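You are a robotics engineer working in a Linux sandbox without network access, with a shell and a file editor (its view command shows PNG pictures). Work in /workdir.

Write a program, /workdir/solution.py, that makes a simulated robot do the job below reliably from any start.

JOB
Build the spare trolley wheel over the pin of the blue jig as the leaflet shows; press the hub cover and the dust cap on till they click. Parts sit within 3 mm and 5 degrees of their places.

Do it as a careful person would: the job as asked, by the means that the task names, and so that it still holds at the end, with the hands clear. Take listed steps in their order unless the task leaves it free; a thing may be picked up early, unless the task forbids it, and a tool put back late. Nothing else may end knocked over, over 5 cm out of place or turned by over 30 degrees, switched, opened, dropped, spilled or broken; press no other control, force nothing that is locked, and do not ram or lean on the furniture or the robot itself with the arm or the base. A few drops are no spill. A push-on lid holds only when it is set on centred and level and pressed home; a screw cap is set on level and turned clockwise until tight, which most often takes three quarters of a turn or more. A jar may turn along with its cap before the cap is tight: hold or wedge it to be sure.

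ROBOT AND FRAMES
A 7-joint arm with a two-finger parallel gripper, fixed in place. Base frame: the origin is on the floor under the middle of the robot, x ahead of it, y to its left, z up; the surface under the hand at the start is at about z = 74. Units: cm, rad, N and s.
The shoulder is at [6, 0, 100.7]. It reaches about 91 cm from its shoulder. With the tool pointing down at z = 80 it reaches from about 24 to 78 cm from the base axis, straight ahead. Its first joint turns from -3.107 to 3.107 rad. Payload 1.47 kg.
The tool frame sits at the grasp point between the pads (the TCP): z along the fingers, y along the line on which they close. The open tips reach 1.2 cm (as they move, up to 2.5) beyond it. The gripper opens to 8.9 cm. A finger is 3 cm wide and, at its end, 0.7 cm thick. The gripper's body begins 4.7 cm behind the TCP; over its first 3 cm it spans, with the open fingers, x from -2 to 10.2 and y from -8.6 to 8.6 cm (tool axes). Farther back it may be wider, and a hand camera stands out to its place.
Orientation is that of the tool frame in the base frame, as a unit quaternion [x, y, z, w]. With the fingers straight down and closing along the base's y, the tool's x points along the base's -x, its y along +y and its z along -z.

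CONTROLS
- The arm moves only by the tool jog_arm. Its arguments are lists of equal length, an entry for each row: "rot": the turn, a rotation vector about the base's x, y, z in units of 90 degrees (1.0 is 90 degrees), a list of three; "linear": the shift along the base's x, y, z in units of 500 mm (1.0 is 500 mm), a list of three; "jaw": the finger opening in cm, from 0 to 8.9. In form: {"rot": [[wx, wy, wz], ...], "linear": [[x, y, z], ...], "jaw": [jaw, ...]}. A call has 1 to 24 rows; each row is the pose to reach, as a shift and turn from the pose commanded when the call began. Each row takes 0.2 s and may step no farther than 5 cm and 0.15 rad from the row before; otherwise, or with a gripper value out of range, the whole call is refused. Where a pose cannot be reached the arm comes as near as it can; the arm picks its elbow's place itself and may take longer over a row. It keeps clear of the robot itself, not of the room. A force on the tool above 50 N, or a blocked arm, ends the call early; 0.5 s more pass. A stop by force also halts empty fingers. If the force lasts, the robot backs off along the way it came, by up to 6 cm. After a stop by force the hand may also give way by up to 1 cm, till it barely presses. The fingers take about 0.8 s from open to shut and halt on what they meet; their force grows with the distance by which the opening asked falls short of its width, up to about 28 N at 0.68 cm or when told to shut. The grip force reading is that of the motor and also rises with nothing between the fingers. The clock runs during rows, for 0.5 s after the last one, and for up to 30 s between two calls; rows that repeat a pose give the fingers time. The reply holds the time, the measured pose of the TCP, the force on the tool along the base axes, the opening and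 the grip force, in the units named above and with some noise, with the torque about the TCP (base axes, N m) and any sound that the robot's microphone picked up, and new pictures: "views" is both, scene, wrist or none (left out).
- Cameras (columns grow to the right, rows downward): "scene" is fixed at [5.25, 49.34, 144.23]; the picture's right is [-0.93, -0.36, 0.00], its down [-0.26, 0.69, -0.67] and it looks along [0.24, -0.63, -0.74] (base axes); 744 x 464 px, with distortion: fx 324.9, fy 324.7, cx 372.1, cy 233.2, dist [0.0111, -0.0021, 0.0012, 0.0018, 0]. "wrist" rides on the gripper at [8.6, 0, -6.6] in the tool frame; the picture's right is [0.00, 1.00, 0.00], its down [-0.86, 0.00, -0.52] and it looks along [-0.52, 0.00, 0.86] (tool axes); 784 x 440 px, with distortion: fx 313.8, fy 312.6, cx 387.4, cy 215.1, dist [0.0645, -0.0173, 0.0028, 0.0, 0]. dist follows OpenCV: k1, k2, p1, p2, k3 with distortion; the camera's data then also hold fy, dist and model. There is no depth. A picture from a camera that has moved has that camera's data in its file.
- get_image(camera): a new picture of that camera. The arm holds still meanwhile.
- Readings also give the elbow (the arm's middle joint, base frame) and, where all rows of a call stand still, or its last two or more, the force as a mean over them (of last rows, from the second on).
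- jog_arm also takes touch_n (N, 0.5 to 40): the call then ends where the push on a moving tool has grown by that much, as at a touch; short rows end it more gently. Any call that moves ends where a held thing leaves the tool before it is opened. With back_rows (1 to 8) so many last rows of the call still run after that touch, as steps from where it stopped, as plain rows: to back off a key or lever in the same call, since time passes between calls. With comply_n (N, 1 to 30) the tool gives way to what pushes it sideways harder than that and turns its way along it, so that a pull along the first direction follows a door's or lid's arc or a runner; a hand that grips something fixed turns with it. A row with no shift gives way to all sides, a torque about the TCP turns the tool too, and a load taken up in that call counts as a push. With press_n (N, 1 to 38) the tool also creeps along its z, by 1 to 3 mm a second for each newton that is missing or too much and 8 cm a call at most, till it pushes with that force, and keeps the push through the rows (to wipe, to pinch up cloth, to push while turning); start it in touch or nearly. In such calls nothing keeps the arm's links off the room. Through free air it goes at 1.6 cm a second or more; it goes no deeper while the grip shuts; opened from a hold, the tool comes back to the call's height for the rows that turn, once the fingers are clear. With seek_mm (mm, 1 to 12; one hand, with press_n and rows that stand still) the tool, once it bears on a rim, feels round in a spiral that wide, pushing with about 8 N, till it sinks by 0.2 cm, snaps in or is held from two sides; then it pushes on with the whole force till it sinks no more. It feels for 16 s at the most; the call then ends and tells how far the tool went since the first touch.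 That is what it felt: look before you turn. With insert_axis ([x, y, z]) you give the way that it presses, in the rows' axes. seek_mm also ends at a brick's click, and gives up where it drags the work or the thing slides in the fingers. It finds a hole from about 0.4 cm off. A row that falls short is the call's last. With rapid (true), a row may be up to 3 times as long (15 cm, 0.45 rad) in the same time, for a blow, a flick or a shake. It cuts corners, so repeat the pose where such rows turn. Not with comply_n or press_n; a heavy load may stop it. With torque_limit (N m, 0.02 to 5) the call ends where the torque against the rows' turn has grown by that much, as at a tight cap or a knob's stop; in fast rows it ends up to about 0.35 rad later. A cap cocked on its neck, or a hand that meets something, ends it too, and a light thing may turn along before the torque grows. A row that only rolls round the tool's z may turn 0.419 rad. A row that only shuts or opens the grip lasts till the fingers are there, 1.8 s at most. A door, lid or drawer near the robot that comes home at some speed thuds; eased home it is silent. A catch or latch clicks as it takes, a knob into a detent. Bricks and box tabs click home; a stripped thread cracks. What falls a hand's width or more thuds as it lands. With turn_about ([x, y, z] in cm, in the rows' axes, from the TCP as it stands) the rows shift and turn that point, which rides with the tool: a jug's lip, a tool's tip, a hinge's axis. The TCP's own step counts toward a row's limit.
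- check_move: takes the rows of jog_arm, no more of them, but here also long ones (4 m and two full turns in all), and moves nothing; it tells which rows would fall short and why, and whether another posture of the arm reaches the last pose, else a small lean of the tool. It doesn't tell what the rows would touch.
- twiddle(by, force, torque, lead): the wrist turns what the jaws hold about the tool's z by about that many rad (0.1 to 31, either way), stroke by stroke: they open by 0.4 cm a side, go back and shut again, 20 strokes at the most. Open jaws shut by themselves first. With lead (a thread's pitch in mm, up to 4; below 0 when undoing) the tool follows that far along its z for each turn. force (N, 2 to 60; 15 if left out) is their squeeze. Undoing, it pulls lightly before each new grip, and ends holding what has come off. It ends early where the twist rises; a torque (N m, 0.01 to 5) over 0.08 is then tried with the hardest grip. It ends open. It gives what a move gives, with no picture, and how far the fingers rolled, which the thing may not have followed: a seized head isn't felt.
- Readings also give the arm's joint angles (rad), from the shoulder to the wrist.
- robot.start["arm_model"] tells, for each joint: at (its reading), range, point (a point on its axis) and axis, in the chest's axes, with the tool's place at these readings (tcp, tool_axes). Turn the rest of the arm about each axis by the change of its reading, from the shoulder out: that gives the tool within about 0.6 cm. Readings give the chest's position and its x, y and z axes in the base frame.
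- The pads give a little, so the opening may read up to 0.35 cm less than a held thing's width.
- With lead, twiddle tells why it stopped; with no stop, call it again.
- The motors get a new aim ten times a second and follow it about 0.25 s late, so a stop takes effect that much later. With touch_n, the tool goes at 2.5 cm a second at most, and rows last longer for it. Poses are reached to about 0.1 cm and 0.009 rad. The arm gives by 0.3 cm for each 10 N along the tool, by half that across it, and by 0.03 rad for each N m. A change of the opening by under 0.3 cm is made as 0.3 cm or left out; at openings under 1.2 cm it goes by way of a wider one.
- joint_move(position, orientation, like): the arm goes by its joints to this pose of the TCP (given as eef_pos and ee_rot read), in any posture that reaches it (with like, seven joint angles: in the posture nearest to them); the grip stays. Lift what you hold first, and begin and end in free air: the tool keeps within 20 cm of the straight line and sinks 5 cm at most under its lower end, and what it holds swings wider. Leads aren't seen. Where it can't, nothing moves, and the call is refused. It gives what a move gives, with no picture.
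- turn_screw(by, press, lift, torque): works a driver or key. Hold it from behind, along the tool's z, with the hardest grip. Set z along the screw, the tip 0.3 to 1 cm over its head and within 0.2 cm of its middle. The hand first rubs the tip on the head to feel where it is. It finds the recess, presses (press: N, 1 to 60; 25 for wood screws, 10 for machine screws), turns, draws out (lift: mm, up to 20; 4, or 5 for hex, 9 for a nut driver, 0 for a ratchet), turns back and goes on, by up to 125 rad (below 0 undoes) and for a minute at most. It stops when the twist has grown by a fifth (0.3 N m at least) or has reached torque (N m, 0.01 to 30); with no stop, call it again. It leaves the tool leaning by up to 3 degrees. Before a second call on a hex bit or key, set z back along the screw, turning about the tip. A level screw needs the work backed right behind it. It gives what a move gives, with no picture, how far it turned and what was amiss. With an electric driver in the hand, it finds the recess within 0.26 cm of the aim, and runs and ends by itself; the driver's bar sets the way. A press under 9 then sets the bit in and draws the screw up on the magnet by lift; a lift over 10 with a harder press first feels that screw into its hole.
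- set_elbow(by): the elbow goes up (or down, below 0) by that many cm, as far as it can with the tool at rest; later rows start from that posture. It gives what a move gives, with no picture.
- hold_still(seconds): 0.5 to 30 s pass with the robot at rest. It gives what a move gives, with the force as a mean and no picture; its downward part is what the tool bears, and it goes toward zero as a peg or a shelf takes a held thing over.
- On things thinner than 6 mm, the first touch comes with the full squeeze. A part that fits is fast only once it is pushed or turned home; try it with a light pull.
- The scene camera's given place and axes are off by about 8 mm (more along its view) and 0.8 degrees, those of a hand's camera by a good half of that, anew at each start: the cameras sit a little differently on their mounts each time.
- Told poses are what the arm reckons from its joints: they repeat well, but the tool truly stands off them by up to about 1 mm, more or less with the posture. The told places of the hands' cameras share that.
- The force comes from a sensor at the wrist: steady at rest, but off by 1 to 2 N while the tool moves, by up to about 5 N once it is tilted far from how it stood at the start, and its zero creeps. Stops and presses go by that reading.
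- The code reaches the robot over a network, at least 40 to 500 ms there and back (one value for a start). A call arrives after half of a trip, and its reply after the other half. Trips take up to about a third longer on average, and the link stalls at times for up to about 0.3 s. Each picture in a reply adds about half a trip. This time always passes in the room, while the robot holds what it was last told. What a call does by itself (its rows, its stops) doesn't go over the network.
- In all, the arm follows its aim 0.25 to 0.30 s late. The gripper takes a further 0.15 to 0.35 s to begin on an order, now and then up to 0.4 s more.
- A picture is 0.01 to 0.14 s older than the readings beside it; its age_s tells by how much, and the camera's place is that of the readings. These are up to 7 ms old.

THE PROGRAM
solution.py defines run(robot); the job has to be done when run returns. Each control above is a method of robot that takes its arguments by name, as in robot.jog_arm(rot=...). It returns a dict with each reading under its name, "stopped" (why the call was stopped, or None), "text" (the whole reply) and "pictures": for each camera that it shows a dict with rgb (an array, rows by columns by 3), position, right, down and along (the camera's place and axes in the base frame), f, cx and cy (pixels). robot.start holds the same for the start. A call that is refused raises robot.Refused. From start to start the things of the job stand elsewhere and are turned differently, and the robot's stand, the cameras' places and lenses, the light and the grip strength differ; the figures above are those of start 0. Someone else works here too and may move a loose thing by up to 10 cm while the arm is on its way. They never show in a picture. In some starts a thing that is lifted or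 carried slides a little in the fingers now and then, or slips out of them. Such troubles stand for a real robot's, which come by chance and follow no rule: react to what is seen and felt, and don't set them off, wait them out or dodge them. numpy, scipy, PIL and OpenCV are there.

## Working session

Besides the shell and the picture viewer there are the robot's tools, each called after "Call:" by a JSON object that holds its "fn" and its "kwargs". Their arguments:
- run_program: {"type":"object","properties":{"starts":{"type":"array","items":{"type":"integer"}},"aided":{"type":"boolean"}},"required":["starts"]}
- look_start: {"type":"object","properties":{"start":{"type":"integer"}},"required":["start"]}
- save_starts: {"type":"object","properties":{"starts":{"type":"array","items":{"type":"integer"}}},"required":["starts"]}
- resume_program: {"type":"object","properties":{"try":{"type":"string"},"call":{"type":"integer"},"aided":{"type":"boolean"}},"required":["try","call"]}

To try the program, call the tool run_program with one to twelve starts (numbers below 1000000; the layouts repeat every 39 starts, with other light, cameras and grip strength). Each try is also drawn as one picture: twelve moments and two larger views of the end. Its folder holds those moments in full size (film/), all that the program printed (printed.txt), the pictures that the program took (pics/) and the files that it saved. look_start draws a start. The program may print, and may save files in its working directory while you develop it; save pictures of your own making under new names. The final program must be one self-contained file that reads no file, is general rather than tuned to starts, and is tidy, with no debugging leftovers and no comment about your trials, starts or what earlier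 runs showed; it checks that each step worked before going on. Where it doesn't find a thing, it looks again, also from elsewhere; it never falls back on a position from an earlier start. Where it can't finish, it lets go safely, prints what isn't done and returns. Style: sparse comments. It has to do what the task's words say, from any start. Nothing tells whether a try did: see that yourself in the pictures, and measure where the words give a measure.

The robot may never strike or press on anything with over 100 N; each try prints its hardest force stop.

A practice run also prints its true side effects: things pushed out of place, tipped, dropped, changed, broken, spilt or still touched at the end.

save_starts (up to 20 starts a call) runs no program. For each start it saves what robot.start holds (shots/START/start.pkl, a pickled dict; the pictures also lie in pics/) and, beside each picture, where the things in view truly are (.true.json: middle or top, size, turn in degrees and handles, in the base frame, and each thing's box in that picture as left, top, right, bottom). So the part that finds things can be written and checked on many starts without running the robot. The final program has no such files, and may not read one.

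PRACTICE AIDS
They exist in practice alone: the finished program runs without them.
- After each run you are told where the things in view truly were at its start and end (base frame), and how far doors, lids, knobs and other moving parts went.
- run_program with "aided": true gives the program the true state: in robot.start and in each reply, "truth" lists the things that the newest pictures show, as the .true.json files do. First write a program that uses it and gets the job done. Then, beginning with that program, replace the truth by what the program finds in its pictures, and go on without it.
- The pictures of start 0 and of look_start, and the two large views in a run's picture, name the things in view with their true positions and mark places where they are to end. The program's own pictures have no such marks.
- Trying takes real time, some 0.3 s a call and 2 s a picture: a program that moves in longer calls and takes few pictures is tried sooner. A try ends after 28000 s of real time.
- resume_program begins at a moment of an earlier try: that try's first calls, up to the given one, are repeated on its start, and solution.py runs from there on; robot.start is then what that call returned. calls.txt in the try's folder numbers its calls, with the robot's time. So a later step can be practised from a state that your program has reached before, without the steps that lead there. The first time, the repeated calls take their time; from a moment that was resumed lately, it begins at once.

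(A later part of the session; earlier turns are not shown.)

```bash
cd /workdir && cat src/a_vision.py
```

```text
"""Builds the spare trolley wheel over the pin of the blue jig. Units: cm, rad, N."""
from functools import cached_property

import cv2
import numpy as np
from scipy.optimize import least_squares
from scipy.signal import fftconvolve
from scipy.spatial.transform import Rotation

UP = np.array([0.0, 0.0, 1.0])

# Half sections (radius, height) of the round things; a trailing 0 marks a corner that shows no clear edge.
SECTION = {
    'jig': [(0, 0, 0), (3.59, 0), (3.59, 1.12), (3.5, 1.2, 0), (0.4, 1.2), (0.4, 6.25, 0), (0.175, 7.0), (0, 7.0, 0)],
    'sleeve': [(0.43, 0, 0), (0.6, 0), (0.6, 5.03), (0.56, 5.08, 0), (0.43, 5.06)],
    'bearing': [(0.63, 0.08, 0), (1.6, 0.05), (1.6, 0.92, 0), (1.53, 1), (1.3, 0.99), (0.9, 0.99), (0.71, 1), (0.63, 0.9, 0)],
    'spacer': [(0.64, 0, 0), (0.9, 0.02), (0.9, 2.52), (0.85, 2.57, 0), (0.64, 2.53)],
    'dish': [(1.64, 0, 0), (2.2, 0, 0), (2.2, 0.42, 0), (4.95, 0.42), (4.95, 0.7), (4.5, 0.7), (4.5, 1.82), (4.31, 2),
             (4.09, 2), (4.09, 0.71), (2, 0.7), (2, 2.86), (1.85, 3.01), (0.97, 3.01), (0.97, 1.1), (1.64, 1, 0)],
    'tyre': [(4.68, 0, 0), (5.6, 0, 0), (6.06, 0.31), (6.26, 1.23), (6.05, 2.15), (5.6, 2.46), (4.7, 2.46),
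             (4.555, 2.3), (4.555, 0.12)],
    'cover': [(4.1, 0, 0), (4.45, 0, 0), (4.45, 1.2, 0), (4.93, 1.2), (4.94, 1.47), (4.85, 1.58, 0), (2.2, 1.58),
              (2.2, 2.51), (2.09, 2.6), (1.76, 2.6), (1.64, 2.49), (1.64, 1.58), (0.97, 1.57), (0.97, 1.2), (4.1, 1.2, 0)],
    'cap': [(2.25, 0, 0), (2.53, 0.03), (2.535, 1.19), (2.43, 1.31, 0), (0.66, 1.32), (0.66, 1.1), (2.25, 1.1, 0)],
}
CELL = 0.02


def unit(v):
    return v / (np.linalg.norm(v, axis=-1, keepdims=True) + 1e-12)


def turn(vector):
    return Rotation.from_rotvec(vector).as_matrix()


def cross_axes(axis):
    a = unit(np.cross([0, 1, 0] if abs(axis[1]) < 0.8 else [1, 0, 0], axis))
    return a, np.cross(axis, a)


def angle_between(a, b):
    return float(np.arccos(np.clip(np.dot(a, b), -1, 1)))


def flat_distance(a, b):
    return float(np.linalg.norm((a - b)[:2]))


def tip_reach(opening):
    """How far the finger tips stand beyond the TCP; they move on an arc."""
    return np.sqrt(5.5 ** 2 - (opening / 2 - 0.9) ** 2) - 3.0


def solid_mask(section):
    mask = np.zeros((450, 350), np.uint8)
    corners = np.array([(p[0], p[1] + 0.5) for p in section]) / CELL
    cv2.fillPoly(mask, [np.round(corners * 16).astype(np.int32)], 1, shift=4)
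    return cv2.erode(mask, np.ones((3, 3))) > 0


SOLID = {kind: solid_mask(section) for kind, section in SECTION.items()}
RADIUS = {kind: max(p[0] for p in section) for kind, section in SECTION.items()}
HEIGHT = {kind: max(p[1] for p in section) for kind, section in SECTION.items()}


class Body:
    """A round thing: the middle of its underside and its axis, with how well a picture bore it out."""

    def __init__(self, kind, base, axis=UP, match=0.0):
        self.kind, self.base, self.axis, self.match = kind, np.array(base, float), unit(np.array(axis, float)), match

    @property
    def middle(self):
        return self.base + self.axis * HEIGHT[self.kind] / 2

    @property
    def tilt(self):
        return angle_between(self.axis, UP)

    @property
    def lying(self):
        return self.tilt > 1.1

    def moved(self, rotation, shift):
        return Body(self.kind, rotation @ self.base + shift, rotation @ self.axis, self.match)

    def turned(self, spin, pivot):
        return self.moved(turn(spin), pivot - turn(spin) @ pivot)

    def hides(self, points, eye):
        way = unit(eye - points)
        reach = np.hypot(RADIUS[self.kind], HEIGHT[self.kind] / 2)
        nearest = ((self.middle - points) * way).sum(1)
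        close = np.linalg.norm(points + way * nearest[:, None] - self.middle, axis=1) < reach
        steps = np.maximum(nearest[close] - reach, 0.04)[:, None] + np.arange(0, 2 * reach, 0.07)
        q = (points[close] - self.base)[:, None] + way[close, None] * steps[..., None]
        z = q @ self.axis
        r = np.sqrt(np.maximum((q * q).sum(-1) - z * z, 0))
        rows = np.clip(np.round((z + 0.5) / CELL), 0, 449).astype(int)
        columns = np.minimum(np.round(r / CELL), 349).astype(int)
        hidden = np.zeros(len(points), bool)
        hidden[close] = SOLID[self.kind][rows, columns].any(1)
        return hidden

    def outline(self, eye):
        """Points and tangents of the rims and of the side outlines as seen from eye."""
        a, b = cross_axes(self.axis)
        section = SECTION[self.kind]
        points, tangents = [], []
        for corner in section:
            if len(corner) == 2:
                t = np.linspace(0, 2 * np.pi, int(16 + 14 * corner[0]), endpoint=False)[:, None]
                points.append(self.base + self.axis * corner[1] + corner[0] * (np.cos(t) * a + np.sin(t) * b))
                tangents.append(np.cos(t) * b - np.sin(t) * a)
        sideways = eye - self.base - self.axis * ((eye - self.base) @ self.axis)
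        for low, high in zip(section, section[1:]):
            if high[1] - low[1] > 0.8 and abs(high[0] - low[0]) < 0.02 and np.linalg.norm(sideways) > 1.5 * low[0] + 1:
                c = low[0] / np.linalg.norm(sideways)
                z = np.arange(low[1] + 0.2, high[1] - 0.1, 0.2)[:, None]
                for side in (-1, 1):
                    out = c * unit(sideways) + side * np.sqrt(1 - c * c) * np.cross(self.axis, unit(sideways))
                    points.append(self.base + self.axis * z + low[0] * out)
                    tangents.append(np.tile(self.axis, (len(z), 1)))
        return np.vstack(points), np.vstack(tangents)


class View:
    """A picture of the hand camera, with the camera's corrected pose and the tool's pose."""

    def __init__(self, picture, mount, correction, opening):
        self.lens = {key: picture[key] for key in ('f', 'fy', 'cx', 'cy', 'dist')}
        u, _, vt = np.linalg.svd(np.array([picture['right'], picture['down'], picture['along']]).T)
        self.told_axes, self.told_eye = u @ vt, np.array(picture['position'], float)
        self.tool_axes = self.told_axes @ mount[0].T
        self.tool = self.told_eye - self.tool_axes @ mount[1]
        self.opening = opening
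        self.rgb = cv2.GaussianBlur(picture['rgb'].astype(np.float32), (0, 0), 0.6)
        self.tone = np.sqrt(self.rgb + 4) * 16
        self.grey = np.zeros(3, np.float32)
        colours = self.colour(self.rgb[::6, ::6]).reshape(-1, 3)
        self.grey = np.median(colours[(abs(colours[:, :2]) < 0.17).all(1) & (colours[:, 2] > np.log(55))], 0)
        self.correct(correction)

    def colour(self, rgb):
        red, green, blue = np.moveaxis(np.log(rgb + 5), -1, 0)
        return np.stack([red - green, blue - green, green], -1) - self.grey

    def correct(self, correction):
        self.eye = self.told_eye + self.told_axes @ correction[:3]
        self.axes = self.told_axes @ turn(correction[3:6])

    def project(self, points):
        q = (points - self.eye) @ self.axes
        depth = np.maximum(q[..., 2], 1e-3)
        x, y = q[..., 0] / depth, q[..., 1] / depth
        r2 = np.minimum(x * x + y * y, 3)
        k1, k2, p1, p2, k3 = self.lens['dist']
        gain = 1 + r2 * (k1 + r2 * (k2 + r2 * k3))
        u = x * gain + 2 * p1 * x * y + p2 * (r2 + 2 * x * x)
        v = y * gain + 2 * p2 * x * y + p1 * (r2 + 2 * y * y)
        return np.stack([self.lens['f'] * u + self.lens['cx'], self.lens['fy'] * v + self.lens['cy']], -1)

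    @staticmethod
    def sample(image, pixels):
        flat = np.clip(pixels.reshape(-1, 2), -9, 9999).astype(np.float32)
        grid = np.resize(flat, (-(-len(flat) // 1000), 1000, 2))
        values = cv2.remap(image, grid, None, cv2.INTER_LINEAR, borderMode=cv2.BORDER_REPLICATE)
        return values.reshape((-1,) + image.shape[2:])[:len(flat)].reshape(pixels.shape[:-1] + image.shape[2:])

    def shows(self, points, margin=0.06):
        """Which points lie in the picture and not behind a finger."""
        pixels = self.project(points)
        seen = (pixels > 4).all(-1) & (pixels < np.array(self.rgb.shape[1::-1]) - 5).all(-1)
        eye = (self.eye - self.tool) @ self.tool_axes
        ray = (points - self.eye) @ self.tool_axes + 1e-9
        half, tip = self.opening / 2, tip_reach(self.opening)
        for side in (-1, 1):
            for depth, thick, start in ((1.55, 0.7, 0), (1.55, 1.25, 1.9), (1.7, 2.9, 4.3), (1.7, 4.5, 5.6)):
                low = np.array([-depth, min(side * half, side * (half + thick)), -9]) - margin
                high = np.array([depth, max(side * half, side * (half + thick)), tip - start]) + margin
                a, b = (low - eye) / ray, (high - eye) / ray
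                enter, leave = np.minimum(a, b).max(-1), np.maximum(a, b).min(-1)
                seen &= ~((enter < leave) & (enter < 1) & (leave > 0))
        return seen

    def outline(self, body, others=()):
        points, tangents = body.outline(self.eye)
        keep = self.shows(points)
        for solid in (body, *others):
            keep[keep] = ~solid.hides(points[keep], self.eye)
        points, tangents = points[keep], tangents[keep]
        along = unit(self.project(points + 0.01 * tangents) - self.project(points))
        return points, np.stack([along[:, 1], -along[:, 0]], -1)

    def edges(self, pixels, normals, span):
        """Offset along each normal to the likeliest edge within span pixels, and its contrast."""
        steps = np.arange(-np.ceil(span) - 1, np.ceil(span) + 1.01, 0.25)
        line = pixels[:, None] + normals[:, None] * steps[:, None]
        along = np.stack([-normals[:, 1], normals[:, 0]], -1)[:, None]
        tone = sum(self.sample(self.tone, line + k * along) for k in (-1.2, 0, 1.2)) / 3
        slope, steps = np.linalg.norm(tone[:, 4:] - tone[:, :-4], axis=-1), steps[3:-3]
        inner = slope[:, 1:-1]
        peaks = inner * (inner > slope[:, :-2]) * (inner >= slope[:, 2:])
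        k = (peaks * np.exp(-0.5 * (steps / span) ** 2)).argmax(1)
        n = np.arange(len(k))
        before, top, after = slope[n, k], slope[n, k + 1], slope[n, k + 2]
        return steps[k] + 0.25 * np.clip(0.5 * (before - after) / (before - 2 * top + after - 1e-9), -0.5, 0.5), peaks[n, k]

    @cached_property
    def slopes(self):
        tone = cv2.GaussianBlur(self.tone, (0, 0), 1.0)
        return cv2.Sobel(tone, -1, 1, 0) / 8, cv2.Sobel(tone, -1, 0, 1) / 8


def edge_weight(contrast):
    return np.clip((contrast - 2) / 10, 0, 1)


def refine(views, guess, spread, lean=1e-4, others=(), spans=(3, 2, 1.3, 1, 1)):
    """Fits a body's outline to the edges. spread (matrix or per axis) and lean say how far it may be from guess."""
    spread = np.diag(spread) if np.ndim(spread) == 1 else spread
    spin = np.reshape(lean, (-1, 1)) * np.array(cross_axes(guess.axis))
    body, state = guess, np.zeros(5)
    for span in spans:
        rows, misses, weights = [], [], []
        for view in views:
            points, normals = view.outline(body, others)
            if len(points) < 8:
                continue
            pixels = view.project(points)
            offset, contrast = view.edges(pixels, normals, span)
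            # The last move swells the outline: blur makes small things look larger or smaller, not nearer.
            swell = 0.015 * unit(np.cross(body.axis, np.cross(points - body.base, body.axis)))
            moves = [*spread, *(np.cross(w, points - body.middle) for w in spin), swell]
            rows.append(np.stack([((view.project(points + 1e-3 * m) - pixels) * normals).sum(1) * 1e3 for m in moves], 1))
            misses.append(offset)
            weights.append(edge_weight(contrast))
        if not rows:
            return Body(guess.kind, guess.base, guess.axis)
        rows, misses, weights = np.vstack(rows), np.concatenate(misses), np.concatenate(weights)
        step = np.zeros(6)
        for scale in (0.6, 0.4, 0.3, 0.3):
            w = 2 * weights / (1 + ((misses - rows @ step) / (scale * span)) ** 2) ** 2
            step = np.linalg.solve(rows.T @ (rows * w[:, None]) + np.eye(6), rows.T @ (w * misses) - np.r_[state, 0])
        state = state + step[:5]
        axis = turn(state[3:] @ spin) @ guess.axis
        match = float(np.mean(weights * np.exp(-0.5 * ((misses - rows @ step) / 0.45) ** 2)))
        body = Body(guess.kind, guess.middle + state[:3] @ spread - axis * HEIGHT[guess.kind] / 2, axis, match)
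    return body


def search(view, guess, shifts, others=(), count=3):
    """The few shifts of guess that lay its outline best on the picture's edges."""
    points, normals = view.outline(guess, others)
    if len(points) < 8:
        return [Body(guess.kind, guess.base, guess.axis)]
    thin = slice(None, None, max(1, len(points) // 110))
    points, normals = points[thin], normals[thin]
    pixels = view.project(points[None] + shifts[:, None])
    du, dv = (view.sample(slope, pixels) for slope in view.slopes)
    across = np.linalg.norm(du * normals[:, :1] + dv * normals[:, 1:], axis=-1)
    along = np.linalg.norm(dv * normals[:, :1] - du * normals[:, 1:], axis=-1)
    score = np.sqrt(np.clip(across - along, 0, 15)).mean(1)
    found = []
    for _ in range(count):
        best = shifts[score.argmax()]
        found.append(Body(guess.kind, guess.base + best, guess.axis, score.max()))
        score[np.linalg.norm(shifts - best, axis=1) < 0.25] = -1
    return found


def shift_grid(first, second, step):
    counts = [2 * int(np.linalg.norm(v) / step) + 1 for v in (first, second)]
    i, j = np.meshgrid(*[np.linspace(-1, 1, n) * (n > 1) for n in counts])
    return i.reshape(-1, 1) * first + j.reshape(-1, 1) * second


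def best_of(bodies):
    return max(bodies, key=lambda body: body.match)


def locate(view, guess, within, others=(), rise=0.05, lean=1e-4):
    """Finds a body that is at about the height of guess and within that many cm of it."""
    step = max(np.linalg.norm(guess.base - view.eye) / view.lens['f'] * 1.3, within / 25)
    starts = search(view, guess, shift_grid(np.array([within, 0, 0]), np.array([0, within, 0]), step), others)
    lean = (0.15, 1e-4) if guess.lying else lean
    return best_of(refine([view], start, (0.3, 0.3, rise), lean, others, (2, 1.3, 1, 1)) for start in starts)


def locate_askew(view, guess, others):
    """Finds a body that has come to rest with one side on something else."""
    radius, starts = RADIUS[guess.kind], []
    shifts = shift_grid(np.array([0.8, 0, 0]), np.array([0, 0.8, 0]), 0.08)
    for angle in np.arange(12) * np.pi / 6:
        way = np.array([np.cos(angle), np.sin(angle), 0])
        for lift in (0.5, 1.0, 1.6):
            tipped = guess.turned(np.cross(way, UP) * lift / 2 / radius, guess.base - radius * way)
            starts += search(view, tipped, shifts, others, 1)
    starts.sort(key=lambda body: -body.match)
    return best_of(refine([view], start, (0.3, 0.3, 0.15), 0.05, others) for start in starts[:4])


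def locate_dropped(views, kind, near):
    """Finds a flat part that fell near that point and may lean on something or lie on top of it."""
    radius, starts = RADIUS[kind], []
    shifts = shift_grid(np.array([8.0, 0, 0]), np.array([0, 8.0, 0]), 0.18)
    for tilt in np.arange(0, 1.1, 0.18):
        count = int(1 + 22 * np.sin(tilt))
        for angle in np.arange(count) * 2 * np.pi / count:
            axis = turn(UP * angle) @ [np.sin(tilt), 0, np.cos(tilt)]
            for lift in (0, 2.5) if tilt < 0.6 else (0,):
                starts += search(views[0], Body(kind, near + UP * (lift + radius * np.sin(tilt)), axis), shifts, count=2)
    starts.sort(key=lambda body: -body.match)
    along = lambda body: np.arange(-2, 2, 0.1)[:, None] * unit(views[0].eye - body.middle)
    found = [refine(views, search(views[1], body, along(body), count=1)[0], (0.3, 0.3, 0.3), 0.1) for body in starts[:40]]
    return best_of(refine(views, body, (0.3, 0.3, 0.3), 0.1) for body in sorted(found, key=lambda body: -body.match)[:5])


def locate_fallen(views, guess, others):
    """Finds a lying tube from two views; either end, or both, may rest on something."""
    ends, starts = [guess.base, 2 * guess.middle - guess.base], []
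    rays = [(views[0].eye - end) / (views[0].eye - end)[2] for end in ends]
    for lifts in ((0, 0), (0, 1.4), (1.4, 0), (1.2, 1.2)):
        first, second = (end + lift * ray for end, lift, ray in zip(ends, lifts, rays))
        axis = unit(second - first)
        body = Body(guess.kind, (first + second - axis * HEIGHT[guess.kind]) / 2, axis)
        starts += search(views[1], body, shift_grid(np.array([0.4, 0, 0]), np.array([0, 0.4, 0]), 0.06), others, 2)
    return best_of(refine(views, start, (0.3, 0.3, 0.1), 0.1, others, (4, 3, 2, 1.3, 1, 1)) for start in starts)


def locate_held(view, guess):
    """Finds a gripped body, which may have slid between the pads and tipped about their closing line."""
    across = view.tool_axes[:, 1]
    ahead = np.cross(UP, across)
    spread = np.array([0.05 * ahead, 0.05 * across, 0.15 * UP])
    fit = lambda start: refine([view], start, spread, 0.04, (), (2, 1.3, 1, 1))
    tipped = [guess.turned(across * angle, view.tool + 2 * view.tool_axes[:, 2]) for angle in np.arange(-0.6, 0.61, 0.06)]
    best = fit(guess)
    for sideways, margin in ((0.07, 0.05), (0.7, 0.08)):
        shifts = shift_grid(ahead * sideways, UP * 1.0, 0.06) - UP * 0.5
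        starts = sorted((search(view, body, shifts, count=1)[0] for body in tipped), key=lambda body: -body.match)
        slid = fit(best_of(fit(start) for start in starts[:4]))
        if slid.match > best.match + margin:
            best = slid
    return best
```

```bash
cd /workdir && cat src/b_find.py src/c_arm.py src/y_dev.py x6.py
```

```text
TABLE = 74.0
PLATE = TABLE + 1.2
GRID = 0.14
# Mean and spread of log(R/G), log(B/G) and log(G), taken against the table.
COLOURS = {'table': ((0, 0.01, -0.1), (0.07, 0.08, 0.4)), 'blue': ((-0.35, 0.42, -0.5), (0.2, 0.2, 0.5)),
           'wood': ((0.29, -0.32, -0.35), (0.1, 0.15, 0.5)), 'hole': ((0.1, -0.2, -2.0), (0.3, 0.5, 0.7)),
           'white': ((0.03, -0.03, 0.3), (0.07, 0.08, 0.45)), 'grey': ((0, 0.03, -0.65), (0.1, 0.1, 0.45)),
           'steel': ((0.01, 0.02, 0), (0.1, 0.1, 0.5)), 'red': ((0.9, -0.05, -0.8), (0.35, 0.2, 0.6)),
           'yellow': ((0.25, -1, 0.1), (0.15, 0.4, 0.45)), 'brass': ((0.17, -0.8, 0), (0.12, 0.35, 0.7))}
# What shows from above: rims (radius, height) and coloured rings (radius, height, colour).
RIMS = {'jig': [(3.59, 1.12)], 'sleeve': [(0.45, 5.05)], 'bearing': [(1.55, 1), (1.3, 1), (0.9, 1), (0.66, 1)],
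        'spacer': [(0.9, 2.55), (0.64, 2.55)], 'dish': [(4.5, 1.9), (4.09, 2), (1.95, 3), (0.97, 3)],
        'tyre': [(6.25, 1.3), (4.56, 2.3)], 'cover': [(4.94, 1.5), (2.2, 2.5), (1.64, 2.5)], 'cap': [(2.53, 1.2), (0.66, 1.3)]}
RINGS = {'jig': [(1.6, 1.2, 'blue'), (3, 1.2, 'blue')],
         'sleeve': [(1.9, 0, 'wood'), (0.15, 5.05, 'hole'), (4.3, -1.2, 'table')],
         'bearing': [(1.1, 1, 'grey'), (1.45, 1, 'steel'), (0.78, 1, 'steel'), (2.6, 0, 'table')],
         'spacer': [(0.77, 2.57, 'white'), (2.4, 0, 'table')],
         'dish': [(3.2, 1.4, 'red'), (1.45, 3, 'red')],
         'tyre': [(5.3, 2.4, 'grey'), (2.5, 0, 'table')],
         'cover': [(4.2, 1.58, 'grey'), (3, 1.58, 'grey')],
         'cap': [(1.6, 1.3, 'yellow'), (3.8, 0, 'table')]}
TUBES = {'sleeve': 'brass', 'spacer': 'white'}


def ring_kernel(radius, stretch):
    """A ring, drawn out into an oval by plus and minus stretch (x + iy), and its edges' doubled directions."""
    n = int(radius + abs(stretch) + 3)
    z = np.arange(-n, n + 1)[:, None] + 1j * np.arange(-n, n + 1)
    if stretch:
        z = z - stretch * np.clip((z / stretch).real, -1, 1)
    ring = np.exp(-0.5 * ((abs(z) - radius) / 0.8) ** 2)
    return (ring / ring.sum()).astype(np.float32), np.exp(-2j * np.angle(z)).astype(np.complex64)


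def likeness(colour, name):
    mean, spread = np.float32(COLOURS[name])
    return np.exp(-0.5 * (((colour - mean) / spread) ** 2).sum(-1))


class TopView:
    """A view laid flat on the table, in which round things are sought by their rims and colours."""

    def __init__(self, view):
        self.eye = view.eye
        coarse = np.dstack(np.meshgrid(np.arange(10, 105.), np.arange(-85, 85.), [TABLE], indexing='ij'))
        inside = coarse[view.shows(coarse) & (np.linalg.norm(coarse - view.eye, axis=-1) < 1.7 * (view.eye[2] - TABLE))]
        self.corner = inside.min(0)[:2] - 1
        counts = ((inside.max(0)[:2] + 1 - self.corner) / GRID / 4).astype(int) * 4
        points = np.dstack(np.meshgrid(*[c + GRID * np.arange(n) for c, n in zip(self.corner, counts)], [TABLE], indexing='ij'))
        pixels = view.project(points)
        self.points = points[..., :2]
        self.valid = view.shows(points[2::4, 2::4], 0.15).repeat(4, 0).repeat(4, 1).astype(np.float32)
        tone = view.sample(view.tone, pixels)
        slope = ((cv2.Sobel(tone, -1, 0, 1) + 1j * cv2.Sobel(tone, -1, 1, 0)) ** 2).sum(-1) / 64
        self.grain = self.valid * slope / (abs(slope) + 1e-6) * edge_weight(np.sqrt(abs(slope)))
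        self.colour = view.colour(view.sample(view.rgb, pixels))

    def ring_mean(self, plane, radius, height, stretch=0):
        zoom = (self.eye[2] - TABLE) / (self.eye[2] - height)
        ring, phase = ring_kernel(radius * zoom / GRID, stretch * zoom / GRID)
        total = fftconvolve(plane, ring * phase if np.iscomplexobj(plane) else ring, 'same').real
        mean = np.maximum(total, 0) / np.maximum(cv2.filter2D(self.valid, -1, ring), 0.7)
        foot = (self.eye[1::-1] - self.corner[::-1]) / GRID
        return cv2.warpAffine(mean.astype(np.float32), np.c_[zoom * np.eye(2), foot * (1 - zoom)], plane.shape[::-1],
                              flags=cv2.WARP_INVERSE_MAP | cv2.INTER_LINEAR)

    def room(self, part):
        """For each point, the distance to anything but bare table and that part."""
        busy = (abs(self.grain) > 0.35) | (likeness(self.colour, 'table') < 0.03)
        busy = cv2.blur(busy.astype(np.float32), (5, 5)) > 0.4
        rays = part.outline(self.eye)[0] - self.eye
        shadow = (self.eye + rays * (TABLE - self.eye[2]) / rays[:, 2:])[:, :2]
        own = cv2.fillConvexPoly(np.zeros(busy.shape, np.uint8), cv2.convexHull(np.int32((shadow - self.corner)[:, ::-1] / GRID)), 1)
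        bare = (~busy | (cv2.dilate(own, np.ones((13, 13))) > 0)) & (self.valid > 0)
        return cv2.distanceTransform(np.pad(np.uint8(bare), 1), cv2.DIST_L2, 5)[1:-1, 1:-1] * GRID

    def peaks(self, score, count):
        for _ in range(count):
            best = np.unravel_index(score.argmax(), score.shape)
            yield best, float(score[best])
            score = score * (np.linalg.norm(self.points - self.points[best], axis=-1) > 2.6)

    def spots(self, kind):
        """The likeliest places of an upright thing, with their scores as match."""
        level = PLATE if kind == 'sleeve' else TABLE
        rings = [self.ring_mean(self.valid * likeness(self.colour, name), r, level + h) for r, h, name in RINGS[kind]]
        score = np.prod(rings, 0) ** (1 / len(rings)) * np.mean([self.ring_mean(self.grain, r, level + h) for r, h in RIMS[kind]], 0)
        if kind == 'spacer':
            # The inner ring of a bearing looks much the same.
            score *= 1 - self.ring_mean(self.grain, 1.42, level + 2.5) ** 2
            for bearing in self.spots('bearing'):
                score *= (bearing.match < 0.45) | (np.linalg.norm(self.points - bearing.base[:2], axis=-1) > 2.2)
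        return [Body(kind, [*self.points[best], level], match=match) for best, match in self.peaks(score, 3)]

    def lying_spots(self, kind):
        """The same for a tube that has fallen on its side."""
        radius, half = RADIUS[kind], HEIGHT[kind] / 2
        own, *grounds = (self.valid * likeness(self.colour, name) for name in (TUBES[kind], 'table', 'blue', 'wood'))
        ways, scores = np.exp(1j * np.pi * np.arange(16) / 16), []
        for way in ways:
            mean = lambda plane, r: self.ring_mean(plane, r, TABLE + radius, way * (half - 0.8 * radius))
            scores.append(mean(self.grain, radius) * np.sqrt(mean(own, 0.4 * radius) * mean(np.max(grounds, 0), radius + 0.6)))
        found = []
        for best, match in self.peaks(np.max(scores, 0), 3):
            way = ways[np.argmax([score[best] for score in scores])]
            axis = np.array([way.real, way.imag, 0])
            found.append(Body(kind, np.r_[self.points[best], TABLE + radius] - half * axis, axis, match - 0.22))
        return found


def calibrate(views, jig):
    """The hand camera's shift and turn on its mount, and the jig, from several views of the jig."""
    marks = []
    for view in views:
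        start = locate(view, jig, 2.0, rise=0.5)
        body = refine([view], start, (0.3, 0.3, 0.5), 0.02)
        if body.match > 0.35:
            points, normals = view.outline(body)
            pixels = view.project(points)
            offset, contrast = view.edges(pixels, normals, 1.3)
            model = (points - body.base) @ turn(np.cross(UP, body.axis))
            marks.append((view, model, pixels + offset[:, None] * normals, normals, edge_weight(contrast)))

    def misses(state):
        found = [state[:3] / 0.5, state[3:6] / 0.01]
        for view, model, pixels, normals, weight in marks:
            view.correct(state[:6])
            found.append(weight * ((view.project(model + [*state[6:], TABLE]) - pixels) * normals).sum(1))
        return np.concatenate(found)

    state = least_squares(misses, [*np.zeros(6), *jig.base[:2]], loss='soft_l1', x_scale='jac').x
    for view in views:
        view.correct(state[:6])
    return state[:6], Body('jig', [*state[6:], TABLE], match=len(marks) / len(views))


SHOULDER = np.array([6.0, 0.0, 100.7])
OPEN = 8.9


def bearing_of(point):
    return float(np.arctan2(point[1] - SHOULDER[1], point[0] - SHOULDER[0]))


def attitude(yaw, lean=0.0):
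    """Tool axes with the camera ahead along yaw and the fingers leaning that way from straight down."""
    return turn([0, 0, yaw]) @ turn([0, -lean, 0]) @ np.diag([1.0, -1.0, -1.0])


def spare_reach(place, axes):
    way = place - 24.67 * axes[:, 2] - SHOULDER
    along = way @ axes[:, 2]
    return 64.9 - np.hypot(along, np.linalg.norm(way - along * axes[:, 2]) - 7.6)


class Arm:
    """Keeps track of the commanded pose, so that moves can be given in the base frame."""

    def __init__(self, robot):
        self.robot, self.jaw, self.clicks, self.swung = robot, OPEN, 0, False
        self.note(robot.start)
        self.place, self.axes = self.told
        picture = robot.start['pictures']['wrist']
        camera = np.array([picture['right'], picture['down'], picture['along']]).T
        self.mount = self.axes.T @ camera, self.axes.T @ (picture['position'] - self.place)
        self.correction = np.zeros(6)

    def note(self, reply):
        self.reply = reply
        self.told = np.array(reply['eef_pos'], float), Rotation.from_quat(reply['ee_rot']).as_matrix()
        self.force = np.array(reply.get('mean force') or reply['wrist_force'], float)
        self.width = reply['width']
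        self.clicks += any(sound in reply['text'].partition('heard')[2] for sound in ('snap', 'click'))
        log('   ', CALLS[0], reply['time'], self.told[0], 'F', self.force, 'w', self.width, *extra(reply), *(['Q', np.array(reply['joint angles']), reply['elbow']] if self.told[1][2, 2] > -0.6 else []))  #DEV

    @property
    def twisted(self):
        """Whether the elbow has gone to the side or the wrist has flipped over."""
        joints = self.reply['joint angles']
        return abs(joints[2]) > 1.2 or abs(joints[4]) > 2.0 or joints[5] < -0.5

    def swing(self, place, axes):
        """Goes by the joints into the posture with the elbow up."""
        self.note(self.robot.joint_move(position=place.tolist(), orientation=Rotation.from_matrix(axes).as_quat().tolist(),
                                        like=[bearing_of(place), 0, 0, 1.8, 0, 1.3, 0]))
        self.place, self.axes, self.swung = place, axes, True

    def rows(self, poses, **options):
        """Runs up to 24 rows. Tells whether all of them were run."""
        spins = [Rotation.from_matrix(axes @ self.axes.T).as_rotvec() for _, axes in poses]
        self.note(self.robot.jog_arm(rot=[(spin / (np.pi / 2)).tolist() for spin in spins], jaw=[float(self.jaw)] * len(poses),
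                                     linear=[((place - self.place) / 50).tolist() for place, _ in poses], **options))
        done = not self.reply['stopped'] and 'out of reach' not in self.reply['text']
        self.place, self.axes = poses[-1] if done else self.told
        return done

    def go(self, place, axes=None, step=3.0, **options):
        """Moves in a straight line, step cm a row. Tells whether it got there."""
        axes = self.axes if axes is None else axes
        spin = Rotation.from_matrix(axes @ self.axes.T).as_rotvec()
        count = int(max(np.linalg.norm(place - self.place) / step, np.linalg.norm(spin) / 0.12)) + 1
        poses = [(self.place + k * (place - self.place), turn(k * spin) @ self.axes) for k in np.arange(1, count + 1) / count]
        return all(self.rows(poses[i:i + 24], **options) for i in range(0, count, 24))

    def grip(self, jaw):
        self.jaw = np.clip(jaw, 0, OPEN)
        self.rows([(self.place, self.axes)])

    def rest(self):
        self.note(self.robot.hold_still(seconds=0.5))
        return self.force

    def look(self):
        reply = self.robot.get_image(camera='wrist')
        keep(reply, self)  #DEV
        return View(reply['pictures']['wrist'], self.mount, self.correction, self.width)


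import pickle  #DEV
np.set_printoptions(precision=2, suppress=True, linewidth=200)  #DEV
LOG = open('log.txt', 'w')  #DEV
SHOTS = [0]  #DEV
def log(*a, **k): print(*a, **k, file=LOG, flush=True)  #DEV
def extra(r): return [l for l in r['text'].split('\n') if not l.startswith(('chest', 'elbow', 'joints allow', 'joint angles', 'ee_rot', 'time', 'eef', 'wrist', 'width', 'grip', 'mean', 'stops so'))]  #DEV
def keep(reply, arm):  #DEV
    d = dict(reply); d['state'] = {k: v for k, v in arm.reply.items() if k != 'pictures'}; d['cal'] = arm.correction; d['mount'] = arm.mount  #DEV
    pickle.dump(d, open('v%03d.pkl' % SHOTS[0], 'wb')); log('  picture', SHOTS[0]); SHOTS[0] += 1; arm.truth = reply.get('truth')  #DEV
def show(b): return f'{b.kind} {b.base} ax {np.degrees(b.axis[:2]).round(1)} m {b.match:.2f}'  #DEV
def truth(arm, kind, near=None):  #DEV
    t = [(t['centre'], t['tilt'], t['yaw']) for t in arm.truth or [] if t['name'].endswith(kind) or t['name'].startswith(kind)]  #DEV
    return ('TRUE', *(sorted(t, key=lambda t: np.linalg.norm(t[0] - near.middle))[:1] if near else t)) if t else ''  #DEV
CALLS = [0]  #DEV
class Counted:  #DEV
    def __init__(s, r): s.r = r; s.start = r.start; s.Refused = r.Refused  #DEV
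    def __getattr__(s, n):  #DEV
        def f(**k): CALLS[0] += 1; return getattr(s.r, n)(**k)  #DEV
        return f  #DEV
def checkpoint(job):  #DEV
    a = job.arm; P = lambda L: [(b.kind, b.base, b.axis, b.match) for b in L]  #DEV
    pickle.dump(dict(arm={k: v for k, v in a.__dict__.items() if k != 'robot'}, stack=P(job.stack), loose=P(job.loose)), open('state%03d.pkl' % CALLS[0], 'wb'))  #DEV
def revive(robot, path):  #DEV
    d = pickle.load(open(path, 'rb')); arm = Arm.__new__(Arm); arm.__dict__.update(d['arm']); arm.robot = Counted(robot); CALLS[0] = int(path[-7:-4])  #DEV
    job = Job.__new__(Job); job.arm = arm; job.stack = [Body(*b) for b in d['stack']]; job.loose = [Body(*b) for b in d['loose']]; return job  #DEV

_sight = Job.sight
DROPPED = set()
def sight(self):
    arm, kind = self.arm, self.held.kind
    key = len(self.stack)
    if kind not in TUBES and key not in DROPPED:
        DROPPED.add(key)
        rng = np.random.default_rng(int(abs(arm.correction[0]) * 1e6) + key)
        back = self.outward * (min(RADIUS[kind], 4) + 1)
        place, axes = self.pose_for(np.r_[self.pin[:2], PIN_TIP + 2] - back)
        way = unit((place - arm.place) * [1, 1, 0])
        self.travel(place - way * rng.uniform(0, 5), axes, place[2])
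        if not self.holds(): return False
        log('DROP', kind, self.carried().base - self.pin)
        arm.grip(arm.width + 1.0)
        arm.rest()
        arm.grip(0)
        return False
    return _sight(self)
Job.sight = sight
```

```bash
cd /workdir && ls runs | tail -30 && cat pr.py && cat lg.sh && cat ev2.py && ls runs/026_start201 | head -30
```

```text
023_start151
023_start152
023_start153
023_start154
024_start142
024_start147
024_start148
024_start152
024_start155
024_start156
025_start164
025_start165
025_start166
025_start168
025_start180
025_start183
025_start186
025_start187
025_start188
025_start189
025_start192
025_start194
026_start200
026_start201
026_start202
026_start203
026_start204
026_start205
026_start206
026_start207
import sys,re,glob
kind=sys.argv[2]
for d in sorted(glob.glob(f'runs/{sys.argv[1]}_*')):
    seq=[];k=''
    for l in open(d+'/log.txt'):
        if l.startswith('STEP'): k=l.split()[1]
        if l.startswith('inspect'): seq=[]
        m=re.match(r' +\d+ [\d.]+ \[(.*?)\] F \[(.*?)\]',l)
        if m: seq.append((float(m[1].split()[2]),float(m[2].split()[2]),'!' if 'passed its' in l else '*' if 'snap' in l else ''))
        if l.startswith('pressed') and k==kind:
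            z0=seq[-1][0]-float(l.split()[2]); print(d[-3:],' '.join(f'{z-z0:.1f}/{f:.0f}{s}' for z,f,s in seq[4:]))
#!/bin/bash
# condensed log
grep -vE "^ +[0-9]+ [0-9.]+ \[.*w [0-9.]+$|^  picture|force on the tool changed" runs/$1/log.txt | sed 's/; the commanded pose.*//; s/ax \[-\?0\. \+-\?0\.\] //g; s/  */ /g' | cut -c1-260
# only the unusual events of each run
import sys,re,glob,numpy as np
SEAT=dict(slee=[0],bear=[0,3.61],spac=[1],dish=[0],tyre=[.7],cove=[2.03],cap=[3.65])
for d in sorted(glob.glob(f'runs/{sys.argv[1]}_*')):
    out=[]; k=''; n=dict(sight=0,press=0,close=0); T=0
    for l in open(d+'/log.txt'):
        l=l.strip('\n'); m=re.match(r' +(\d+) ([\d.]+) \[',l)
        if m: T=m[2]; C=m[1]
        if l.startswith('STEP'):
            k=l[5:9].strip(); n=dict(sight=0,press=0,close=0)
            if l.split()[2]!='0': out.append(f'{k}:try{l.split()[2]}')
        if l.startswith('hover') and float(re.search(r' m (\S+)',l)[1])<.38: out.append(k+':hover'+re.search(r' m (\S+)',l)[1])
        if l.startswith('sight'):
            n['sight']+=1
            v=[np.array(x.split(),float) for x in re.findall(r'\[([-\d. ]+)\]',l)]; m=re.findall(r'm (\d\.\d+)',l)
            if n['sight']>1: out.append(k+':resight')
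            if np.abs(v[2]-v[0]).max()>.2 or np.linalg.norm(v[3]-v[1])>3 or float(m[1])<.38: out.append(f'{k}:slid{(v[2]-v[0]).round(1)} tip{np.linalg.norm(v[3]-v[1]):.0f} m{m[1]}')
            t=re.search(r"TRUE', \(\[(.*?)\], (\d+)",l)
            if t and (np.abs(v[4]-np.array(eval(t[1]))).max()>.22 or abs(int(t[2])%180-np.linalg.norm(v[3]))>3): out.append(f'{k}:err{(v[4]-np.array(eval(t[1]))).round(2)}/{t[2]}')
        if l.startswith('lowered') and float(l.split()[-1])>5.3: out.append(k+':'+l)
        if l.startswith('pressed'):
            n['press']+=1
            if n['press']>1 or 'False' in l: out.append(k+':'+' '.join(l.split()[:3]))
        if l.startswith('inspect') and float(re.search(r' m (\S+)',l)[1])<.3: out.append(k+':insp m'+re.search(r' m (\S+)',l)[1])
        if 'heard' in l and 'snap' not in l: out.append(k+':'+l.split('heard: ')[1][:5])
        if l.startswith('NOTE'): out.append(k+':'+l[5:]+'@'+C)
        if 'out of reach' in l: out.append(k+':REACH')
        if 'passed its limit' in l: out.append(k+':STOP@'+C)
    print(d[10:].replace('start',''),f'T{T}',re.sub(' +',' ',' | '.join(out)),'>>',open(d+'/printed.txt').read()[-200:].strip().replace('The wheel is built.','ok'))
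calls.txt
film
film.png
log.txt
pics
printed.txt
solution.py
state023.pkl
state046.pkl
state066.pkl
state119.pkl
state126.pkl
state153.pkl
state188.pkl
state242.pkl
state259.pkl
state285.pkl
state300.pkl
state326.pkl
state341.pkl
state377.pkl
state397.pkl
state437.pkl
state455.pkl
state468.pkl
state600.pkl
state610.pkl
state620.pkl
state630.pkl
state640.pkl
```

```bash
cd /workdir && grep -n -B32 -A6 "124" runs/026_start201/log.txt | grep -v picture | cut -c1-220 | head -120
```

```text
105-    84 167.0 [60.53 15.89 82.74] F [-0.12  0.3   0.19] w 4.32
106-    85 168.6 [60.45 15.92 86.04] F [-0.3  0.3  0.6] w 4.32
107-    86 170.3 [60.41 15.98 87.01] F [-0.3  0.3  0.1] w 8.88
109-inspect bearing [60.48 16.   80.1 ] ax [-0.4 -0.2] m 0.66 level 4.9 ('TRUE', ([60.5, 16.0, 80.6], 1, 5.0))
110-    88 172.7 [60.52 15.99 87.03] F [-0.2  0.4 -0.1] w 1.68
111-    89 174.8 [60.46 16.04 84.43] F [-0.5  0.3  0.1] w 1.68
112-    90 176.1 [60.46 16.03 84.45] F [-0.56  0.21  0.06] w 1.68
113-    91 178.2 [60.53 16.03 83.64] F [-0.2  0.3  0.9] w 1.68 stopped in row 6: the force on the tool changed by as much as was asked; the commanded pose now lies on the row's line, as far along as the tool got
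114-    92 179.9 [60.52 15.98 83.62] F [0.09 0.85 4.48] w 1.68
115-    93 182.2 [60.49 15.97 83.54] F [-0.46  0.62  6.79] w 1.68
116-    94 184.4 [60.37 15.95 82.95] F [-0.44  0.14  0.03] w 1.68
117-    95 186.2 [60.4  15.95 82.53] F [-0.31  0.16  0.2 ] w 1.68
118-    96 187.8 [60.41 15.98 82.26] F [-0.44  0.15 -0.03] w 1.68
119-    97 189.5 [60.42 15.96 81.9 ] F [-0.33 -0.06  0.26] w 1.68
120-    98 191.2 [60.45 15.99 81.5 ] F [-0.5   0.12  0.28] w 1.68
121-    99 192.9 [60.45 15.98 81.19] F [-0.46  0.07  0.22] w 1.68
122-    100 194.6 [60.47 15.99 80.87] F [-0.44  0.31  0.1 ] w 1.68
123-    101 196.2 [60.47 15.98 80.48] F [-0.64  0.23  0.26] w 1.68
124-    102 197.9 [60.47 15.96 80.16] F [-0.53  0.3   0.2 ] w 1.68
125-    103 199.6 [60.48 16.   79.8 ] F [-0.35  0.35  0.2 ] w 1.68
126-    104 201.3 [60.43 16.   79.63] F [-1.4   0.36  3.35] w 1.68
127-    105 202.9 [60.43 16.   79.62] F [-2.5  -0.03  7.9 ] w 1.68
128-    106 205.2 [60.46 15.99 79.62] F [-3.89 -0.08 11.36] w 1.68
129-    107 207.5 [60.47 15.99 79.61] F [-4.25 -0.97 13.54] w 1.68
130-    108 209.8 [60.51 16.01 79.61] F [-5.01 -0.94 15.44] w 1.72
131-    109 212.1 [60.52 16.02 79.58] F [-4.55  0.18 17.61] w 1.72
132-    110 214.4 [60.56 16.02 79.51] F [-5.51 -0.89 20.1 ] w 1.76
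133-    111 216.7 [60.6  16.03 79.43] F [-4.28 -0.22 20.12] w 1.72
134-    112 219.0 [60.6  15.99 79.41] F [-3.51 -1.11 21.38] w 1.72
135-    113 221.3 [60.59 16.   79.35] F [-4.32 -1.15 22.32] w 1.76
136-    114 223.6 [60.6  15.99 79.17] F [-4.33 -1.08 22.4 ] w 1.76
137:    115 225.0 [60.52 15.94 78.72] F [-1.3 -0.6  2.3] w 1.2 stopped in row 3: the force on the tool passed its limit at 124 N (the readings are from after the stop); the commanded pose is now the measured one
138-    116 226.6 [60.55 15.92 78.72] F [-1.62 -0.85  6.33] w 1.72
139-pressed True 0.02 [-1.62 -0.85  6.33]
140-    117 228.7 [60.43 16.03 85.92] F [-0.6  0.5 -0.1] w 1.68
141-    118 231.8 [60.5  15.98 86.94] F [-0.3  0.  -0.1] w 8.84
143-inspect bearing [60.48 16.02 75.07] ax [-0.3  1. ] m 0.54 level -0.13 ('TRUE', ([60.5, 16.1, 75.7], 0, -9.0))
--
533-inspect bearing [60.48 16.01 80.09] ax [0.9 0.5] m 0.63 level 4.89 ('TRUE', ([60.5, 16.0, 80.6], 1, 155.0))
534-    420 1080.7 [60.41 15.98 87.01] F [-0.2  0.2 -0.9] w 1.72
535-    421 1082.8 [60.44 15.96 84.39] F [ 0.1  0.  -0.7] w 1.72
536-    422 1084.1 [60.44 15.97 84.43] F [-0.06  0.08 -0.73] w 1.72
537-    423 1086.0 [60.44 15.98 83.59] F [-0.2  0.  -0.1] w 1.72 stopped in row 5: the force on the tool changed by as much as was asked; the commanded pose now lies on the row's line, as far along as the tool got
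538-    424 1087.7 [60.54 15.99 83.59] F [-1.    0.07  3.7 ] w 1.72
539-    425 1090.0 [60.39 15.95 83.06] F [-0.15  0.27 -0.81] w 1.72
540-    426 1091.7 [60.47 15.97 83.02] F [-2.32 -0.49  4.25] w 1.72
541-    427 1094.0 [60.51 15.88 82.91] F [-1.94 -0.43  6.02] w 1.72
542-    428 1096.4 [60.55 15.85 82.91] F [-1.98 -2.58  8.26] w 1.72
543-    429 1098.8 [60.55 15.79 82.87] F [-2.9  -2.18  9.73] w 1.72
544-    430 1101.0 [60.58 15.83 82.82] F [-2.96 -3.05 12.45] w 1.72
545-    431 1103.4 [60.6  15.85 82.74] F [-2.44 -1.36 13.76] w 1.72
546-    432 1105.7 [60.61 15.94 82.7 ] F [-1.19 -0.96 14.61] w 1.72
547-    433 1108.0 [60.63 15.96 82.63] F [-1.8  -1.35 16.16] w 1.72
548-    434 1110.3 [60.63 15.97 82.45] F [-0.62 -0.3  14.16] w 1.72
549-pressed True 3.75 [-0.62 -0.3  14.16]
550-    435 1112.0 [60.22 15.9  86.03] F [ 0.1  0.1 -0.9] w 1.72
551-    436 1113.7 [60.51 15.99 87.1 ] F [-0.4 -0.3 -0.7] w 8.84
553-inspect bearing [60.48 15.99 78.91] ax [0.4 0.1] m 0.54 level 3.71 ('TRUE', ([60.5, 16.1, 79.4], 0, -177.0))
554-STEP cap 0
555-    438 1116.5 [58.47  2.2  87.03] F [-0.1  0.5 -0.9] w 8.84
556-    439 1117.6 [58.5   2.24 86.45] F [ 0.2  0.1 -0.9] w 8.84
558-close 0.65 cap [58.53  2.27 74.  ] ax [ 0. -0.] m 0.66
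559-    441 1120.0 [58.49  2.23 87.04] F [-0.3 -0.2 -1.1] w 6.64
560-    442 1121.1 [58.49  2.23 87.03] F [-0.3  0.  -1. ] w 6.64
561-    443 1122.7 [58.47  2.18 79.04] F [-0.1  0.1 -1. ] w 6.64
563-hover cap [58.53  2.26 73.99] ax [ 0. -0.] m 0.66 lean -0.00 ('TRUE', ([58.5, 2.3, 74.6], 0, -18.0))
564:    445 1124.4 [58.49  2.19 79.08] F [-0.2 -0.1 -1. ] w 6.64
565-    446 1126.7 [58.52  2.21 76.45] F [-0.2 -0.2 -0.5] w 6.64
566-    447 1128.9 [58.52  2.22 76.48] F [-0.07 -0.09 -0.77] w 5.08
567-    448 1130.4 [58.53  2.19 78.45] F [-0.2  0.  -1.1] w 5.08
568-    449 1131.9 [58.51  2.17 85.49] F [-0.1  0.3 -1.2] w 5.08
569-    450 1133.6 [57.48 11.44 85.51] F [ 0.2  0.1 -1. ] w 5.08
570-DROP cap [-2.99 -4.56  9.02]
--
594-    469 1179.4 [56.02  8.13 87.05] F [ 0.3 -0.1 -0.4] w 8.88
595-    470 1181.7 [51.28 11.47 91.98] F [ 0.1 -0.2 -0.5] w 8.88
597-    472 1183.7 [52.64  3.23 91.95] F [ 0.2  0.2 -0.4] w 8.88
599-dropped cap [54.56  9.97 73.74] ax [-2.8  7.2] m 0.55 [54.52 10.05 74.39] 8 ('TRUE', ([54.5, 10.2, 74.6], 180, -82.0))
600-    474 1200.1 [54.35 10.74 86.97] F [ 0.1  0.3 -0.7] w 6.68
601-    475 1204.1 [54.31 10.74 79.32] F [ 0.1  0.1 -0.4] w 6.68
603-hover cap [54.58 10.31 73.74] ax [-0.9  7.1] m 0.42 lean 0.14 ('TRUE', ([54.5, 10.2, 74.6], 180, -82.0))
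604-    477 1205.7 [54.5  11.14 79.4 ] F [-0.1  0.  -0.3] w 6.68
605-    478 1208.2 [54.63 10.81 76.57] F [ 0.2 -0.2  2.3] w 6.72
606-    479 1210.4 [54.59 10.87 76.81] F [-2.42  0.91  7.05] w 5.12
607-    480 1211.9 [54.53 10.73 78.36] F [-0.5  0.  -1.4] w 5.12
608-    481 1213.4 [54.56 10.78 86.12] F [-0.2  0.2 -0.6] w 5.12
609-    482 1215.4 [57.24 15.06 86.1 ] F [-0.5  0.4 -0.2] w 5.12
611-sight cap [57.12 15.05 82.94] ax [-0.  -0.1] m 0.00 | cap [57.2  15.1  82.33] ax [-6.7 -1.9] m 0.29 [57.12 15.08 82.99] ('TRUE', ([56.8, 15.0, 83.9], 173, -112.0))
612-    484 1217.6 [60.99 16.09 86.75] F [-0.1  0.3 -0.4] w 5.12
613-    485 1220.3 [61.04 16.12 84.23] F [-0.2  0.6 -0.6] w 5.12
614-    486 1223.6 [61.07 16.1  83.17] F [-0.4  0.1 -0.2] w 5.12 stopped in row 12: the force on the tool changed by as much as was asked; the commanded pose now lies on the row's line, as far along as the tool got
615-lowered to 4.28
616-    487 1225.2 [61.08 16.1  83.17] F [-0.29  0.29 -0.44] w 6.32
617-    488 1226.4 [60.97 16.14 85.96] F [-0.4  0.4 -1. ] w 6.32
618-    489 1228.0 [60.42 16.02 86.95] F [-0.2  0.2 -0.6] w 8.88
620-inspect cap [60.52 15.99 80.01] ax [0.2 0.3] m 0.65 level 4.81 ('TRUE', ([60.5, 16.0, 80.5], 180, -112.0))
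621-    491 1230.8 [60.43 16.02 86.96] F [-0.1  0.3 -0.8] w 2.36
622-    492 1232.7 [60.47 16.02 84.56] F [-0.2  0.4 -0.3] w 2.36
623-    493 1234.2 [60.48 16.03 84.6 ] F [-0.11  0.26 -0.47] w 2.36
624-    494 1236.5 [60.46 16.04 83.62] F [-0.3  0.4  0.5] w 2.36 stopped in row 7: the force on the tool changed by as much as was asked; the commanded pose now lies on the row's line, as far along as the tool got
625-    495 1238.1 [60.51 16.02 83.58] F [-0.84  1.22  3.92] w 2.36
626:    496 1240.5 [60.52 16.03 83.53] F [-2.03  0.54  8.26] w 2.36
627:    497 1242.7 [60.53 16.02 83.49] F [-3.32 -0.25 13.75] w 2.4
628:    498 1245.0 [60.39 15.91 82.83] F [-1.63  0.22 10.91] w 2.36
629:    499 1247.3 [60.42 15.9  82.82] F [-4.72 -0.59 13.52] w 2.36
630:    500 1249.6 [60.54 15.96 82.54] F [-3.62 -0.83 15.59] w 2.44
631-    501 1251.9 [60.54 15.97 82.53] F [-5.57 -1.54 20.42] w 2.44
632-    502 1254.2 [60.55 15.97 82.52] F [-5.72 -1.17 24.21] w 2.48
633-    503 1257.1 [60.56 15.97 82.53] F [-8.32 -2.11 30.78] w 2.2
634-    504 1260.5 [60.58 15.99 82.44] F [-8.96 -1.73 33.11] w 2.72
635-    505 1262.7 [60.57 15.99 82.42] F [-9.78 -2.48 37.29] w 2.76
636-    506 1265.0 [60.58 15.97 82.34] F [-10.54  -1.55  39.64] w 3.04
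--
737-pressed False 3.39 [-8.03 -1.42 41.05]
738-    599 1459.7 [59.84 15.84 84.42] F [-0.5  0.5 -0.4] w 2.4 stopped in row 4: the held thing left the tool; the commanded pose is now the measured one
739-    600 1461.0 [59.8  15.82 86.  ] F [-0.4  0.2 -0.9] w 2.4
740-STEP cap 3
741-    601 1462.8 [59.84 15.83 87.02] F [-0.4  0.4 -0.5] w 8.88
742-    602 1464.7 [51.22 11.54 91.96] F [-0.4  0.7 -0.2] w 8.88
744-    604 1466.7 [52.58  3.24 91.95] F [-0.1  0.3  0.5] w 8.88
```

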